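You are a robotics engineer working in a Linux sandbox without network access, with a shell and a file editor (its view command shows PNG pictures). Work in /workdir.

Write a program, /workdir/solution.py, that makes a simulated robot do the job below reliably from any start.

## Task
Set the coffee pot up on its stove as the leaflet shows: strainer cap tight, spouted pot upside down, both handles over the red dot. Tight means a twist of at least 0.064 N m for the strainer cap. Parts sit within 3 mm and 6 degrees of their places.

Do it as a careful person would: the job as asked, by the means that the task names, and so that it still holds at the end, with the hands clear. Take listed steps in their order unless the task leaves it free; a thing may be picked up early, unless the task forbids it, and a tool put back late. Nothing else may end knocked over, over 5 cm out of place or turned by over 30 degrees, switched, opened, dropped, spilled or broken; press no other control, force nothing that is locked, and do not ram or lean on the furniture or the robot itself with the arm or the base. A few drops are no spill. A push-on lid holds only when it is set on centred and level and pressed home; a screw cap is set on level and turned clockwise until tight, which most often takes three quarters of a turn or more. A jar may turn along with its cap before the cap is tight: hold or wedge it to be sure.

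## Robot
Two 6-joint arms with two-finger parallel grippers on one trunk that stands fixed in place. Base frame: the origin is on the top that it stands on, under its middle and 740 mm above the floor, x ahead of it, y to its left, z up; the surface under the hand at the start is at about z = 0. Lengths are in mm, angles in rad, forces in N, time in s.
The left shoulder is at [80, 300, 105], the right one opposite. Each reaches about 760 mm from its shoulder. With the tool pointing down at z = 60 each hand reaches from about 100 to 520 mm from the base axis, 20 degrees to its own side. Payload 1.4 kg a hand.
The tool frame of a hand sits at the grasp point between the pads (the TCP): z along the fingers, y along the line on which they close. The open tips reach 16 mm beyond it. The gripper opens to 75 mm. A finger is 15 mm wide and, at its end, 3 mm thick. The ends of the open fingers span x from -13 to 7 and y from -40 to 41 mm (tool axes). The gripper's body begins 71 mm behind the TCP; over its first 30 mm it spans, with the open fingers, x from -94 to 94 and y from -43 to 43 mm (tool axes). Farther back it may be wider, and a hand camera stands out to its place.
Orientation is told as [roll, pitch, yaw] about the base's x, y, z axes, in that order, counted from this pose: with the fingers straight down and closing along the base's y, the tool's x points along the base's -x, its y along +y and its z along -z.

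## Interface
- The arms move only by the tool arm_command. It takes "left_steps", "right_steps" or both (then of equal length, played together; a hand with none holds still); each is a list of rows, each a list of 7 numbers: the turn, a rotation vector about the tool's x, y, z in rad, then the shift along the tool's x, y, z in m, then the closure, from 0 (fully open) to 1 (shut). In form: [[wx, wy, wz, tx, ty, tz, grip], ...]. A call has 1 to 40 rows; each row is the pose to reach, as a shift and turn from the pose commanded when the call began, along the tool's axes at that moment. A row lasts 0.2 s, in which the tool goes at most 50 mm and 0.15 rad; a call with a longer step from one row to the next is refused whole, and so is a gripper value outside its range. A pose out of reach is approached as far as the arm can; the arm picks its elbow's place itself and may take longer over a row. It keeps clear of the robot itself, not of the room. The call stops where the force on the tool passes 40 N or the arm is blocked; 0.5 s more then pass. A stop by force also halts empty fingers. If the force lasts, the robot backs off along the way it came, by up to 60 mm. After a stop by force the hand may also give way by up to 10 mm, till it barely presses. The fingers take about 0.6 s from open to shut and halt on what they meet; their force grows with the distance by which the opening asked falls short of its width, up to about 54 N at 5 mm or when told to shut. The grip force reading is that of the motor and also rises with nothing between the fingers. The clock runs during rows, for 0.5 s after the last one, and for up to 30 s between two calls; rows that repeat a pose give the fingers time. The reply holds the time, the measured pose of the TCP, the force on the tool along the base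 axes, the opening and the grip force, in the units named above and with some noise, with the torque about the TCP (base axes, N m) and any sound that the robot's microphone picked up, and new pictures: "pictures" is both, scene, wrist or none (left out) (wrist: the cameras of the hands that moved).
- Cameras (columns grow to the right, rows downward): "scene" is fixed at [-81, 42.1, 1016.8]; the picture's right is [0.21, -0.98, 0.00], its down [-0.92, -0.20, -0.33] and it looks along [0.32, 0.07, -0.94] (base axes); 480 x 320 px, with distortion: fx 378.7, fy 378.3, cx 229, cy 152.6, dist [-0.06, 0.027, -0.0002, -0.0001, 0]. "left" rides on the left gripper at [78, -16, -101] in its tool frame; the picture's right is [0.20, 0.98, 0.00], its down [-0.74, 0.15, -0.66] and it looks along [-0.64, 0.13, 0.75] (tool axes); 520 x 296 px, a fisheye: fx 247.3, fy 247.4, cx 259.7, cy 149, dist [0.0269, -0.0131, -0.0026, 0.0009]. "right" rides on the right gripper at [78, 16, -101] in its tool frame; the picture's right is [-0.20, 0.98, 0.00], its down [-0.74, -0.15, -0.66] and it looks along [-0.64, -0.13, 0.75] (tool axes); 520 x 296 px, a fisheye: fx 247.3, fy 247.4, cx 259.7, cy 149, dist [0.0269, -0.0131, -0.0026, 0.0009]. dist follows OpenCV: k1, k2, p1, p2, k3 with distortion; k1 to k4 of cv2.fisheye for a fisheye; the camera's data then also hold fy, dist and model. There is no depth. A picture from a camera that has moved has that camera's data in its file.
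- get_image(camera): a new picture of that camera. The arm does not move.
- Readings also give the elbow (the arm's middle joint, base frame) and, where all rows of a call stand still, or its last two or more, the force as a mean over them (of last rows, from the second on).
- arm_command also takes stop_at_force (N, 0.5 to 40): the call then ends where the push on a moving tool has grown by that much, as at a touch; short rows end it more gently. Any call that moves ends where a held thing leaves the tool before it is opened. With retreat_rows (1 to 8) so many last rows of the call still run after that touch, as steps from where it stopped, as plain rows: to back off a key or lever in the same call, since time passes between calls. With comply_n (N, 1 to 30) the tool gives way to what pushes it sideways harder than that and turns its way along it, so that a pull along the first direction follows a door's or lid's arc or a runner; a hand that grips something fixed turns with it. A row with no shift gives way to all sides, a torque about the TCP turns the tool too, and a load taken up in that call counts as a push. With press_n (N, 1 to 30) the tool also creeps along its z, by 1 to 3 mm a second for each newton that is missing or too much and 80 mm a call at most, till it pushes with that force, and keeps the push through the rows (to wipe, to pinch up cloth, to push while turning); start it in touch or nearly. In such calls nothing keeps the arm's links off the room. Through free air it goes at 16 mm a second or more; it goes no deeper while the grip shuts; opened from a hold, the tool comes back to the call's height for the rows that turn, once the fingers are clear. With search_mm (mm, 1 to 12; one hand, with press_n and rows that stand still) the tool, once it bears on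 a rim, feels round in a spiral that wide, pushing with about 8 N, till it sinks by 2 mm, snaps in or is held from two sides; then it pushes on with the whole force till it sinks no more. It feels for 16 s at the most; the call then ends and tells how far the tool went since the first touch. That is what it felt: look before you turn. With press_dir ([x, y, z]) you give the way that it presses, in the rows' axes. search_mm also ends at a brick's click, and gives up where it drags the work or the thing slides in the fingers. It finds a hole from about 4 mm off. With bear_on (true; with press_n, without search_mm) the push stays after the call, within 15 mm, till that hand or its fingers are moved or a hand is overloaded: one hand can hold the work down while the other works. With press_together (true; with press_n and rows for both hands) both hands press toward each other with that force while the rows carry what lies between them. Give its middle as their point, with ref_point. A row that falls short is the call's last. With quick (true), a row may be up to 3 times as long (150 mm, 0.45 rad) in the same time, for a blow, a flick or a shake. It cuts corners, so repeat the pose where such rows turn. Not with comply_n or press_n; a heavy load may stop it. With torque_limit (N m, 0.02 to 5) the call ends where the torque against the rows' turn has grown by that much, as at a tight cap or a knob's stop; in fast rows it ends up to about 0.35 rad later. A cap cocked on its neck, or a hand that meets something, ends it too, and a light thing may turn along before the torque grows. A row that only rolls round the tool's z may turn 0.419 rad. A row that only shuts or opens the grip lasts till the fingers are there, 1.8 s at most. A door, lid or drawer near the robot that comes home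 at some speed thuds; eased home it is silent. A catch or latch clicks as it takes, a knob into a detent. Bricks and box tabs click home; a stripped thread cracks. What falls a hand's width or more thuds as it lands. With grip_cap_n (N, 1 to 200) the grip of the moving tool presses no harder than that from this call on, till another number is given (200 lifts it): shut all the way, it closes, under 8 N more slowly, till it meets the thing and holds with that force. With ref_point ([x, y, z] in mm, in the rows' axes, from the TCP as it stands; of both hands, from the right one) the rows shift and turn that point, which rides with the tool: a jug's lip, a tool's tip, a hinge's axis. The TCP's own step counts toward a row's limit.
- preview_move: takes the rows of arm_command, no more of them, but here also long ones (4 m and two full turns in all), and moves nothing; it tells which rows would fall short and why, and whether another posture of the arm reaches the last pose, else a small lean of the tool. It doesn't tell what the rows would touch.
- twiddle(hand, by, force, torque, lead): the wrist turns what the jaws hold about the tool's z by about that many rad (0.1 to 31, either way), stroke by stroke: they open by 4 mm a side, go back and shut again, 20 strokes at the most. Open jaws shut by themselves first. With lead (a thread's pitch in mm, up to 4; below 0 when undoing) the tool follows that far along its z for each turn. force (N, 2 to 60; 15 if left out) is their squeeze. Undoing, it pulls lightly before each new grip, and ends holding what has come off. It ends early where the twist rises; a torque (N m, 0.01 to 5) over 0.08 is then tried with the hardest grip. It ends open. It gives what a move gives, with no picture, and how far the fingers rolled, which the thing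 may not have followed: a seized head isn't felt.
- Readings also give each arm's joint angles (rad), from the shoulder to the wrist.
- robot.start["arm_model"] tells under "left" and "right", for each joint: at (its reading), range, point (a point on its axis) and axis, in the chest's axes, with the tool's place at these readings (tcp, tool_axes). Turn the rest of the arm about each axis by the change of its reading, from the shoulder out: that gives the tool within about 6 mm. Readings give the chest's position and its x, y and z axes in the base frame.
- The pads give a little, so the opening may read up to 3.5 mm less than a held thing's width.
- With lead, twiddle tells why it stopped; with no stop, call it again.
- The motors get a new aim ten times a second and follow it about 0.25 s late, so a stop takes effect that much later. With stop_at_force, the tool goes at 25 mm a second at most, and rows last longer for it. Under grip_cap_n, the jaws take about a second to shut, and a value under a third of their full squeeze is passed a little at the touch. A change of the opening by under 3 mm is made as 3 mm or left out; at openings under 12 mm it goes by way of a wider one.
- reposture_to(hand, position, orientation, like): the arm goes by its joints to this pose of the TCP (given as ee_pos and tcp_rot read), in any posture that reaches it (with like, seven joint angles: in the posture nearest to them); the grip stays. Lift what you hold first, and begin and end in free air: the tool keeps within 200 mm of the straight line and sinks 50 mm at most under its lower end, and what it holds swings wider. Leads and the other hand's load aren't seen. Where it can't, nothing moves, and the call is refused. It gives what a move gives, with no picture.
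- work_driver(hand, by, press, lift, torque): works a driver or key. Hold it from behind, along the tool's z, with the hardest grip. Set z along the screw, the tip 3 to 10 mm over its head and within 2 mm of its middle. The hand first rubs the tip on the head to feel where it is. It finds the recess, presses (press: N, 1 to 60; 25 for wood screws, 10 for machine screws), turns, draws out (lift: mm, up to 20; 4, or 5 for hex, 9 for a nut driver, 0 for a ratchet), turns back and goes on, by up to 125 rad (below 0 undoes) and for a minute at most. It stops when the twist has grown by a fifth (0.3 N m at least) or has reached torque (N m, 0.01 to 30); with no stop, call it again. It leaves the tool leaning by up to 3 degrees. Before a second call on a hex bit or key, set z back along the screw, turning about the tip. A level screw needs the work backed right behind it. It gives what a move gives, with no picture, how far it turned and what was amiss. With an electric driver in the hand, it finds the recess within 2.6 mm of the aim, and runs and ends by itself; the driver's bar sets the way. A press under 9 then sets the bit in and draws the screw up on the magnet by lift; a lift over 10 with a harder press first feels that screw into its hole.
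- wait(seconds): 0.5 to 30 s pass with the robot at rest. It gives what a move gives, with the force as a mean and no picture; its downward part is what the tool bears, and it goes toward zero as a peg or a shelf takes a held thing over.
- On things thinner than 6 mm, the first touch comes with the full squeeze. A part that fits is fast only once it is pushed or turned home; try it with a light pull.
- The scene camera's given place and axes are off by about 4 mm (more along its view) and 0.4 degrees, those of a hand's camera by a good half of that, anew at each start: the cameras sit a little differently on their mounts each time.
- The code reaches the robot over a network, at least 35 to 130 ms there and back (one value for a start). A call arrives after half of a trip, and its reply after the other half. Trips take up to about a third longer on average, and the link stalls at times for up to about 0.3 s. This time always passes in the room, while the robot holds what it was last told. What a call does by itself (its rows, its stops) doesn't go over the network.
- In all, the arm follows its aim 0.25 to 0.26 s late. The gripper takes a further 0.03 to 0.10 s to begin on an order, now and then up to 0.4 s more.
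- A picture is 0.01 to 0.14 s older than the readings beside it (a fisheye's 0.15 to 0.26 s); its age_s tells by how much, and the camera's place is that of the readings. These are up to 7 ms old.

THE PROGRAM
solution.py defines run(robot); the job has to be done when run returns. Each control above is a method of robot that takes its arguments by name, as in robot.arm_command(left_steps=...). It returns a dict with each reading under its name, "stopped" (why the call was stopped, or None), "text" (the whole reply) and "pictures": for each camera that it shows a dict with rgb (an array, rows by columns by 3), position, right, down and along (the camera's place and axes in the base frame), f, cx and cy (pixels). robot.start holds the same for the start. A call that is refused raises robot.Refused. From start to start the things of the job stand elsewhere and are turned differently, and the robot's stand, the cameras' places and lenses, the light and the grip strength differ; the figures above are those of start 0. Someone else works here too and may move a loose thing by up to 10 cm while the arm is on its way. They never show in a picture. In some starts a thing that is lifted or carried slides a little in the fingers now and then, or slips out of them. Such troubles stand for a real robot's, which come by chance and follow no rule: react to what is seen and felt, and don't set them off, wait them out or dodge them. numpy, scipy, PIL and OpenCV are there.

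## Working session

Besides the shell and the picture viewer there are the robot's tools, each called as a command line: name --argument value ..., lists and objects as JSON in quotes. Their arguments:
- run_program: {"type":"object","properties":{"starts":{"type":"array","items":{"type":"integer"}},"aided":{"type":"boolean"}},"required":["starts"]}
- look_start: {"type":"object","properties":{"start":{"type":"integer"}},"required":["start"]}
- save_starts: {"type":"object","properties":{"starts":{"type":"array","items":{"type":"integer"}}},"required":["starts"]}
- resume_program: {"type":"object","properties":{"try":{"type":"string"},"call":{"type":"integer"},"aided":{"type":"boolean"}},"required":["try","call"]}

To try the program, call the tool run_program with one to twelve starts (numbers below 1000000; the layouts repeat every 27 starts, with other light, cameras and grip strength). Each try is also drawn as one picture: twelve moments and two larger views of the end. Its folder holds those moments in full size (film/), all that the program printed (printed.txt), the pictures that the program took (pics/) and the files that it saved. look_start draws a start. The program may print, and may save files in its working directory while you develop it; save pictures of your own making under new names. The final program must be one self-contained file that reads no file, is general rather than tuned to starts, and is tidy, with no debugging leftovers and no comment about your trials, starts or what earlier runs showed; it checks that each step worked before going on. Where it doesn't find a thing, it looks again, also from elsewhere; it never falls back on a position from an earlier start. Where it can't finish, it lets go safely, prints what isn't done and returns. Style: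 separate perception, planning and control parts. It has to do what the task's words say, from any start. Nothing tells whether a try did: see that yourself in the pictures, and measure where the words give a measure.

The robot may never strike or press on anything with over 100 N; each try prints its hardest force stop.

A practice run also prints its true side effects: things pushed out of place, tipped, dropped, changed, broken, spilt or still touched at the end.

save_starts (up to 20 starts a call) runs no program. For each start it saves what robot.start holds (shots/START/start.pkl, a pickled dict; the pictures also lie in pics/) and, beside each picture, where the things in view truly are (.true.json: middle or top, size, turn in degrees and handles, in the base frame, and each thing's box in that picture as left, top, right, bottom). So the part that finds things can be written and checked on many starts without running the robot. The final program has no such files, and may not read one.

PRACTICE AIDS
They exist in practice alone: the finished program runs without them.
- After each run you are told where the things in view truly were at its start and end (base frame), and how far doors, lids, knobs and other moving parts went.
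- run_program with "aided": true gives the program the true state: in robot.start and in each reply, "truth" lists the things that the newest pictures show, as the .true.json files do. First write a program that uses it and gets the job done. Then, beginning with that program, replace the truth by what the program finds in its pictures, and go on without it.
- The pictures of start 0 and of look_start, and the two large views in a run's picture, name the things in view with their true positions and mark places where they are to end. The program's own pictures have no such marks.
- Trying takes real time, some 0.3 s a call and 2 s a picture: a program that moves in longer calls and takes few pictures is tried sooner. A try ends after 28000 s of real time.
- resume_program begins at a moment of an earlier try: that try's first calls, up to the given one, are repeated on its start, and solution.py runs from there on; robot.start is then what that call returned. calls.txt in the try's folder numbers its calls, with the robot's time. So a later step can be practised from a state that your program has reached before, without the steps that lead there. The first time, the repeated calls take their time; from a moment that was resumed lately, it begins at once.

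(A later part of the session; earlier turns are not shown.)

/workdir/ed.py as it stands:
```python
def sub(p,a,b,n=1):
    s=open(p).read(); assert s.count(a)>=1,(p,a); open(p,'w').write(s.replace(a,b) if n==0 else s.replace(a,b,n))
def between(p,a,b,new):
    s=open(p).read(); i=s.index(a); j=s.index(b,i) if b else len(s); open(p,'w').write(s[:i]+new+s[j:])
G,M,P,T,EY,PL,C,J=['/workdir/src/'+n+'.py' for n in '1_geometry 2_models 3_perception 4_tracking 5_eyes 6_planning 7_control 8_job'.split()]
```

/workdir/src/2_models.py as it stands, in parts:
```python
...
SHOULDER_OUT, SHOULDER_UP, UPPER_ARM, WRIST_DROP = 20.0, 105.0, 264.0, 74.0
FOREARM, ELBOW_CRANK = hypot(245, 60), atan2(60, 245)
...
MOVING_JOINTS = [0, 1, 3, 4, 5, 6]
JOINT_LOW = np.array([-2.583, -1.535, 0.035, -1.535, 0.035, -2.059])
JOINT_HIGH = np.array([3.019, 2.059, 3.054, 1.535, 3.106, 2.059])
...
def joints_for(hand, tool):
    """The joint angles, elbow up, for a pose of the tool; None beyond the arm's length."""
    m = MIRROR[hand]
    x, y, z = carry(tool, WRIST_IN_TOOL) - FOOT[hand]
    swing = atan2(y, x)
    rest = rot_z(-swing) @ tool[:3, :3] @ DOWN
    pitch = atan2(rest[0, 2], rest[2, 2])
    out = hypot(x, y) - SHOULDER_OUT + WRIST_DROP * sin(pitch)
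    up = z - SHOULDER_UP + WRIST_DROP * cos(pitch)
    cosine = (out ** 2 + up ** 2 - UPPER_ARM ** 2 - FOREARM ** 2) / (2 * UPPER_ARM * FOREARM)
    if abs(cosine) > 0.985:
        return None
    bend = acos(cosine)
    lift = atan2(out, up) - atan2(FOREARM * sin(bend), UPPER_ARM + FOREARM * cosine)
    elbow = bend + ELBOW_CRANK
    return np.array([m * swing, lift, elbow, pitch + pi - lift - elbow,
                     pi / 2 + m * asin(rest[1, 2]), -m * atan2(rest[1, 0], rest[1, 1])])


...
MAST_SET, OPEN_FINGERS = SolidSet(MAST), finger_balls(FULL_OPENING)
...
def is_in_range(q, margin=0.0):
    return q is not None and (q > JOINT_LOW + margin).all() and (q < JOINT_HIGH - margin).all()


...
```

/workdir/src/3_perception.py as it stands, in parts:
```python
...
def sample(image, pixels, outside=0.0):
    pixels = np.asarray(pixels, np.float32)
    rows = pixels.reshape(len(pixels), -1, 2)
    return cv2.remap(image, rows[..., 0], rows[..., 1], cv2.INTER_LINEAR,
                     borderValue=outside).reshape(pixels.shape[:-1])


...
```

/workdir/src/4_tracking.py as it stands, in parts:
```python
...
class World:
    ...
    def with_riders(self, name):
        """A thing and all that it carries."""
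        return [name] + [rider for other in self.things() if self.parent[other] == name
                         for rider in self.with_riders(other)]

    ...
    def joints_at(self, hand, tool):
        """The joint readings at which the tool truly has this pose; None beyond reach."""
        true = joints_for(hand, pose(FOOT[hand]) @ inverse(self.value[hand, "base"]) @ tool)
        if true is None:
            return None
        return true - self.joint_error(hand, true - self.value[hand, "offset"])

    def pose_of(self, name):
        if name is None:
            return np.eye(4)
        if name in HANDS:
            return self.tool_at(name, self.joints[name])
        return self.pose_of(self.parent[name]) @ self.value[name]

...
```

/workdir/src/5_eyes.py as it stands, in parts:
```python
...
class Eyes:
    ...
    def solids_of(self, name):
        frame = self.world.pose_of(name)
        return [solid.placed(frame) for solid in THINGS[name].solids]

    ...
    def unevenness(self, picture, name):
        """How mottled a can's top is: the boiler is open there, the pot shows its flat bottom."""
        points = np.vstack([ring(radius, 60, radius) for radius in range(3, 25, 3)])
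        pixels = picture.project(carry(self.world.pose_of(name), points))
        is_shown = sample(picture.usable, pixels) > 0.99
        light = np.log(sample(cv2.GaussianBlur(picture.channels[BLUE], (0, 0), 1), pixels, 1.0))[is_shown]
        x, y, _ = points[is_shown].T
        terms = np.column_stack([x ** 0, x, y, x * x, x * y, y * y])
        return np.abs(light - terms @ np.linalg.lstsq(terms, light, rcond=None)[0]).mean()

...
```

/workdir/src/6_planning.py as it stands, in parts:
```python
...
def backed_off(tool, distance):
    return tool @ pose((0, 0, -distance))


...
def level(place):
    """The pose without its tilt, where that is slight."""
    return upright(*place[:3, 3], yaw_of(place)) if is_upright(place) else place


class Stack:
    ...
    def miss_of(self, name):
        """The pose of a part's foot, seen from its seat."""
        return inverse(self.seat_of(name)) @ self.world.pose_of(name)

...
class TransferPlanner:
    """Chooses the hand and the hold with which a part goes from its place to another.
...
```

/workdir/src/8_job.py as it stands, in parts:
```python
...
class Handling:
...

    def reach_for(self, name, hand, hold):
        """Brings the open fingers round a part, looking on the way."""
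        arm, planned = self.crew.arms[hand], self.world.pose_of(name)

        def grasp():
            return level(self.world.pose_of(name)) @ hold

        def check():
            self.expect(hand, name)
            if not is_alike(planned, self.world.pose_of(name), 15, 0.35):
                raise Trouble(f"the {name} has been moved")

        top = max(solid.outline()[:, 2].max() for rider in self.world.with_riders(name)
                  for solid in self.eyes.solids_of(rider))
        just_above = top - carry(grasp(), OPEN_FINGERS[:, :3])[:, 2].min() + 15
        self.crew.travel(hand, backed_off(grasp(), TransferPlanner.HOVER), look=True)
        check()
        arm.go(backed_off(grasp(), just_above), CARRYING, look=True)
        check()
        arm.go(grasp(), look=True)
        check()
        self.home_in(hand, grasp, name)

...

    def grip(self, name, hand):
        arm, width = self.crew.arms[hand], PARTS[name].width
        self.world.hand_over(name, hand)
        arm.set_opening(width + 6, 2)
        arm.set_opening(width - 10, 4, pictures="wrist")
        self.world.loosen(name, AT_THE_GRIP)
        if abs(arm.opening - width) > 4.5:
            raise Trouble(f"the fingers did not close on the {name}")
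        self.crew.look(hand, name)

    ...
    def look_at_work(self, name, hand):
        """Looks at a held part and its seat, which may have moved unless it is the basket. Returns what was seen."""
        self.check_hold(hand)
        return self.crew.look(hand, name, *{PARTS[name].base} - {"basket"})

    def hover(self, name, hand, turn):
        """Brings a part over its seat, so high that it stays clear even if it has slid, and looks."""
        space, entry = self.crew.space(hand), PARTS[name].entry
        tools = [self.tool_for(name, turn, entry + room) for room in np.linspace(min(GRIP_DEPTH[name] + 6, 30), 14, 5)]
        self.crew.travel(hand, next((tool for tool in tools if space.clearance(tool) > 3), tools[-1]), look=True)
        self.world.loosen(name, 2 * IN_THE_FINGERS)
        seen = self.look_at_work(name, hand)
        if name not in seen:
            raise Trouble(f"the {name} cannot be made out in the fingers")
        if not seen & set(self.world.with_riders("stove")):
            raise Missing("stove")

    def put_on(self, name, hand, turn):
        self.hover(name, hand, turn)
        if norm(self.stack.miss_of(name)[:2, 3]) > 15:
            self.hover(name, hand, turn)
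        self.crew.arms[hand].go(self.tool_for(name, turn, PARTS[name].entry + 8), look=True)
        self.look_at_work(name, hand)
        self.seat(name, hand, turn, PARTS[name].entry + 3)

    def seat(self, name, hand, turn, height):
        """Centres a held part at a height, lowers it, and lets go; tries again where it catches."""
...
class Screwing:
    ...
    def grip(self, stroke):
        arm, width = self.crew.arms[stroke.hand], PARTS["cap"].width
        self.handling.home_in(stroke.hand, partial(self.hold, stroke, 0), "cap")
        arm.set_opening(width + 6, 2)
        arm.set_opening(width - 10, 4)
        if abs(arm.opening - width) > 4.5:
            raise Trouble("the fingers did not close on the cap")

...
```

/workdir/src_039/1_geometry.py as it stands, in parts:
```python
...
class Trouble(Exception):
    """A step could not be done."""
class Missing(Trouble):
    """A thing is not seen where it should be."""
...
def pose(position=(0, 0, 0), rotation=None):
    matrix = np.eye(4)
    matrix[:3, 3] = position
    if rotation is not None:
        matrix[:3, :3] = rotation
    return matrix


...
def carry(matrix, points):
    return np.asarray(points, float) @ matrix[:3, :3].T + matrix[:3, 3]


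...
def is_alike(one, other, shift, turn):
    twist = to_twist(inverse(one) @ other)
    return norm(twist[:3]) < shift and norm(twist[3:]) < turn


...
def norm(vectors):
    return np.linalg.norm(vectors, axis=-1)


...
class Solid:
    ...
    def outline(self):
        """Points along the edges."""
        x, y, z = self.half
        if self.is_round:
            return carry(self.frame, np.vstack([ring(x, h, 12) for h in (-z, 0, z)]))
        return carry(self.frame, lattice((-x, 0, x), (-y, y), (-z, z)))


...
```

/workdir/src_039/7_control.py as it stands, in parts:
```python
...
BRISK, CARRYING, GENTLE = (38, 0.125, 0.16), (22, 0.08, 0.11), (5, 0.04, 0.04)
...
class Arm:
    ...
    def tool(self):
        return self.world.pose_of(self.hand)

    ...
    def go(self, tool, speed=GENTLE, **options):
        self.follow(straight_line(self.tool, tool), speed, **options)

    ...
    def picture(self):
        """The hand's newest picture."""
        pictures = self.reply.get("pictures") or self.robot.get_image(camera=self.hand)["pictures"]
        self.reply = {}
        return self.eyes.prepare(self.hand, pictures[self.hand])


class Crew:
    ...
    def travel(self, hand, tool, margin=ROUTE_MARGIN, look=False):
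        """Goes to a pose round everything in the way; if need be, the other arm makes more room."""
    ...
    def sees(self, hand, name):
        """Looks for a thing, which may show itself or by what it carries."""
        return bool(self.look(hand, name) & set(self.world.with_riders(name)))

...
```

View /workdir/v/a.png

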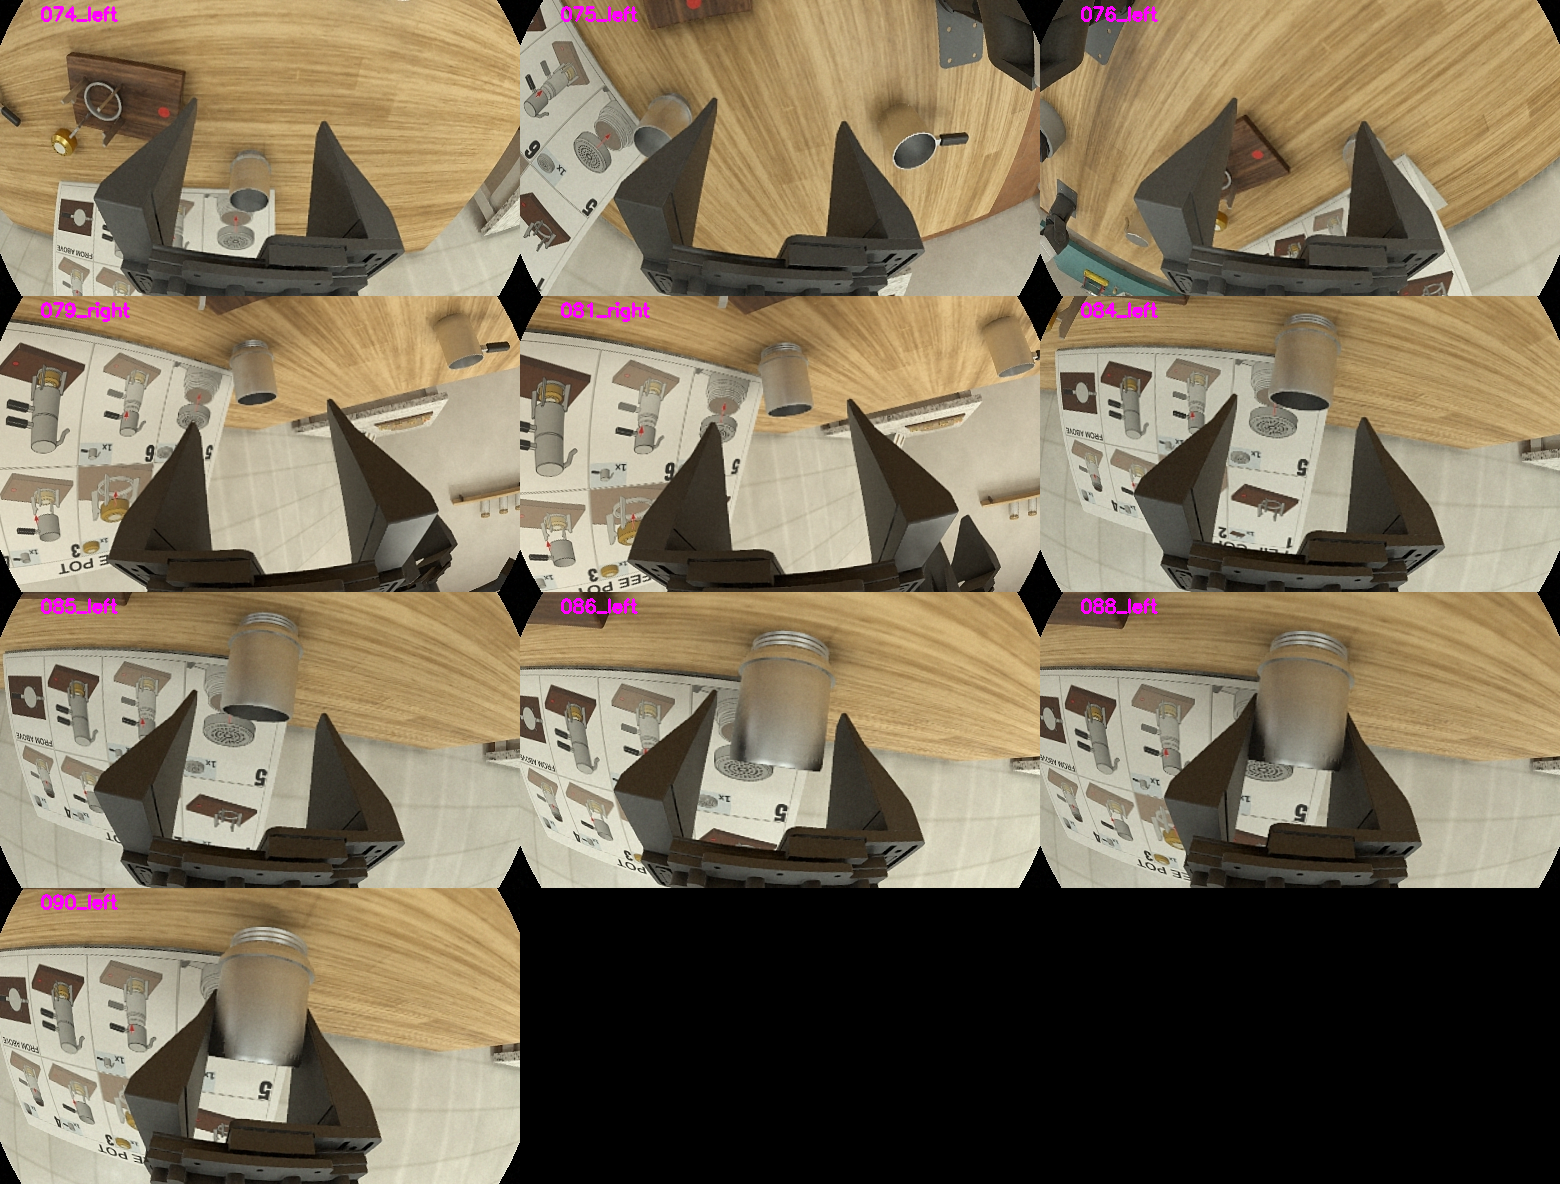

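```bash
cd /workdir && cat > p5.py <<'E'
from ed import *
sub(M,'''JOINT_LOW = np.array([-2.583, -1.535, 0.035, -1.535, 0.035, -2.059])''','''JOINT_LOW = np.array([-2.583, -1.535, ELBOW_CRANK + 0.13, -1.535, 0.035, -2.059])''')
sub(M,'''for a pose of the tool; None beyond the arm's length."""''','''for a pose of the tool. Beyond the arm's length, the elbow is out of range."""''')
sub(M,'''    cosine = (out ** 2 + up ** 2 - UPPER_ARM ** 2 - FOREARM ** 2) / (2 * UPPER_ARM * FOREARM)
    if abs(cosine) > 0.985:
        return None
''','''    cosine = max(min((out ** 2 + up ** 2 - UPPER_ARM ** 2 - FOREARM ** 2) / (2 * UPPER_ARM * FOREARM), 1), -1)
''')
sub(M,'return q is not None and (q > JOINT_LOW','return (q > JOINT_LOW')
sub(T,'''has this pose; None beyond reach."""''','''has this pose."""''')
sub(T,'''        if true is None:
            return None
''','')
between(J,'    def reach_for(self, name, hand, hold):','    def grip(self, name, hand):','''    def watch(self, hand, name):
        """Looks for a part that the hand is close to. Tells whether it was seen."""
        expected = self.world.pose_of(name)
        is_seen = self.crew.sees(hand, name)
        if not is_alike(expected, self.world.pose_of(name), 15, 0.35):
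            raise Trouble(f"the {name} has been moved")
        return is_seen

    def reach_for(self, name, hand, hold):
        """Brings the open fingers round a part, looking on the way."""
        arm = self.crew.arms[hand]

        def grasp():
            return level(self.world.pose_of(name)) @ hold

        def check():
            if not self.watch(hand, name):
                raise Missing(name)

        top = max(solid.outline()[:, 2].max() for rider in self.world.with_riders(name)
                  for solid in self.eyes.solids_of(rider))
        just_above = top - carry(grasp(), OPEN_FINGERS[:, :3])[:, 2].min() + 15
        self.crew.travel(hand, backed_off(grasp(), TransferPlanner.HOVER), look=True)
        check()
        arm.go(backed_off(grasp(), just_above), CARRYING, look=True)
        check()
        arm.go(grasp(), look=True)
        check()
        self.home_in(hand, grasp, name)

    def home_in(self, hand, target, name):
        arm = self.crew.arms[hand]
        for tolerance in (1.3, 1.5, 1.8, 2.2):
            if norm(arm.tool[:3, 3] - target()[:3, 3]) > tolerance:
                arm.go(target(), look=True)
                self.watch(hand, name)

''')
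sub(J,'''    def hover(self, name, hand, turn):''','''    def watch_work(self, name, hand):
        """The same for a part that is close over its seat."""
        self.look_at_work(name, hand)
        if norm(self.stack.miss_of(name)[:2, 3]) > 20:
            raise Trouble(f"the {name} is no longer over its seat")

    def hover(self, name, hand, turn):''')
s=open(J).read()
i=s.index('    def put_on(')
s=s[:i]+s[i:].replace('self.look_at_work(name, hand)','self.watch_work(name, hand)')
open(J,'w').write(s)
sub(EY,'''        is_shown = sample(picture.usable, pixels) > 0.99
        light = np.log(''','''        is_shown = sample(picture.usable, pixels) > 0.99
        if is_shown.mean() < 0.3:
            return np.nan
        light = np.log(''')
E
python3 p5.py; grep -n "is None\|is not None" src/*.py | grep -i "q \|joints" ; grep -n "mottle" src/*.py; grep -v "^#[0-9]* \(sight\|check\|calib\)" runs/038_start46/log.txt | cut -c1-170 | tail -32
```

```text
src/6_planning.py:83:        if q is None:
src/6_planning.py:103:        if self.joints(end, 0.01) is None:
src/6_planning.py:220:        if tool[2, 3] > 100 and space.joints(tool, 0.1) is not None and space.clearance(tool) > margin:
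src/6_planning.py:410:        if any(q is None for q in joints):
src/6_planning.py:559:    if q is None or min(space.clearance(tool), space.clearance(raised(tool, 25))) < 7:
src/8_job.py:377:        height = next((height for height in heights if space.joints(raised(arm.tool, height)) is not None), 0)
src/5_eyes.py:148:        """How mottled a can's top is: the boiler is open there, the pot shows its flat bottom."""
src/8_job.py:11:        self.mottle = {}
src/8_job.py:62:        last, mottles = None, []
src/8_job.py:66:                mottles.append(self.eyes.unevenness(self.crew.last_picture, name))
src/8_job.py:67:                self.mottle[name] = np.mean(mottles[-2:])
src/8_job.py:85:        if are_standing and self.mottle["pot"] > self.mottle["boiler"]:
src/8_job.py:89:            self.mottle = dict(zip(CANS, sorted(self.mottle.values(), reverse=True)))
#153 scan_spot r  | bas 0.89/80/1 cap 0.97/36/3  
#154 scan_spot r  |   
#155 scan_spot r  | sto 0.93/126/0 bur 1.00/32/0 cap 0.93/42/1 pot 1.00/61/2  
#156 scan_spot r  |   
#158 scan_spot l  | sto 0.88/128/2 bur 0.94/32/4  
#158 TROUBLE ('could not find the boiler',) complete<experiment<run<<module><_run_code<_run_module_as_main
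#176 scan_spot l  | pot 0.98/64/1  
#178 scan_spot r  | sto 0.94/114/2  
#186 scan_spot l  |   
#187 scan_spot l  | sto 0.90/106/1 cap 0.97/64/1  
#197 scan_spot l  |   
#199 scan_spot r  | sto 0.91/104/0 bur 1.00/16/3  
#201 scan_spot r  |   
#203 scan_spot r  | sto 0.90/86/0  
#211 scan_spot l  | sto 0.82/67/1  
#214 scan_spot l  | sto 0.86/14/0 pot 1.00/64/8  
#215 scan_spot l  | bas 0.92/83/0  
#217 scan_spot l  |   
#220 TROUBLE ('the right arm finds no clear way',) random_way<route<route<travel<face<view
#221 TROUBLE ('the right arm finds no clear way',) random_way<route<route<travel<face<view
#227 TROUBLE ('the right arm finds no clear way',) random_way<route<route<travel<face<view
#228 TROUBLE ('the right arm finds no clear way',) random_way<route<route<travel<face<view
#234 TROUBLE ('the right arm finds no clear way',) random_way<route<route<travel<face<view
#235 TROUBLE ('the right arm finds no clear way',) random_way<route<route<travel<face<view
#241 TROUBLE ('the right arm finds no clear way',) random_way<route<route<travel<face<view
#242 TROUBLE ('the right arm finds no clear way',) random_way<route<route<travel<face<view
#248 TROUBLE ('the right arm finds no clear way',) random_way<route<route<travel<face<view
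#249 TROUBLE ('the right arm finds no clear way',) random_way<route<route<travel<face<view
#255 TROUBLE ('the right arm finds no clear way',) random_way<route<route<travel<face<view
#256 TROUBLE ('the right arm finds no clear way',) random_way<route<route<travel<face<view
FINAL bur 166.1/0/y-0/t0 boi 216.4/-34/y-124/t32 bas 387.4/0/y0/t0 cap 192.6/0/y0/t0 pot 202.7/0/y-171/t0 calls 256
END ['every part upright']
```

```bash
cd /workdir && ls && wc -l src/*.py
```

```text
ba.py
ba0.py
ba5.pkl
build.sh
cstat.py
dev_tail.py
dry.sh
dv.py
e1.py
e10.py
e11.py
e2.py
e3.py
e4.py
e5.py
e6.py
e7.py
e8.py
e9.py
ed.py
fall.py
fing.py
fitkin.py
keep.pkl
kin.py
lg.py
lib.py
p1.py
p2.py
p3.py
p4.py
p5.py
pics
pl.sh
plot.py
pv.py
runs
sc.py
shots
sm.py
solution.py
src
src_021
src_026
src_027
src_029
src_029b
src_031
src_032
src_036
src_039
start0
survey_head.py
t_21.py
t_40.py
t_a.py
t_arm.py
t_b.py
t_can.py
t_can0.py
t_det.py
t_dry.py
t_err.py
t_fall.py
t_fall2.py
t_foot.py
t_foot2.py
t_foot3.py
t_h.py
t_k.py
t_keep.py
t_keep2.py
t_keep3.py
t_keep4.py
t_keep5.py
t_lag.py
t_lat.py
t_ly.py
t_mast.py
t_mount.py
t_o8.py
t_out.py
t_plan.py
t_r2.py
t_right.py
t_s49.py
t_s50.py
t_scr.py
t_scr2.py
t_scr3.py
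t_scr4.py
t_sl.py
t_slide.py
t_slip.py
t_stop.py
t_trk.py
t_v.py
t_w49.py
t_way.py
t_wick.py
v
vis.py
zoom.py
   186 src/1_geometry.py
   323 src/2_models.py
   146 src/3_perception.py
   328 src/4_tracking.py
   297 src/5_eyes.py
   583 src/6_planning.py
   238 src/7_control.py
   618 src/8_job.py
  2719 total
```

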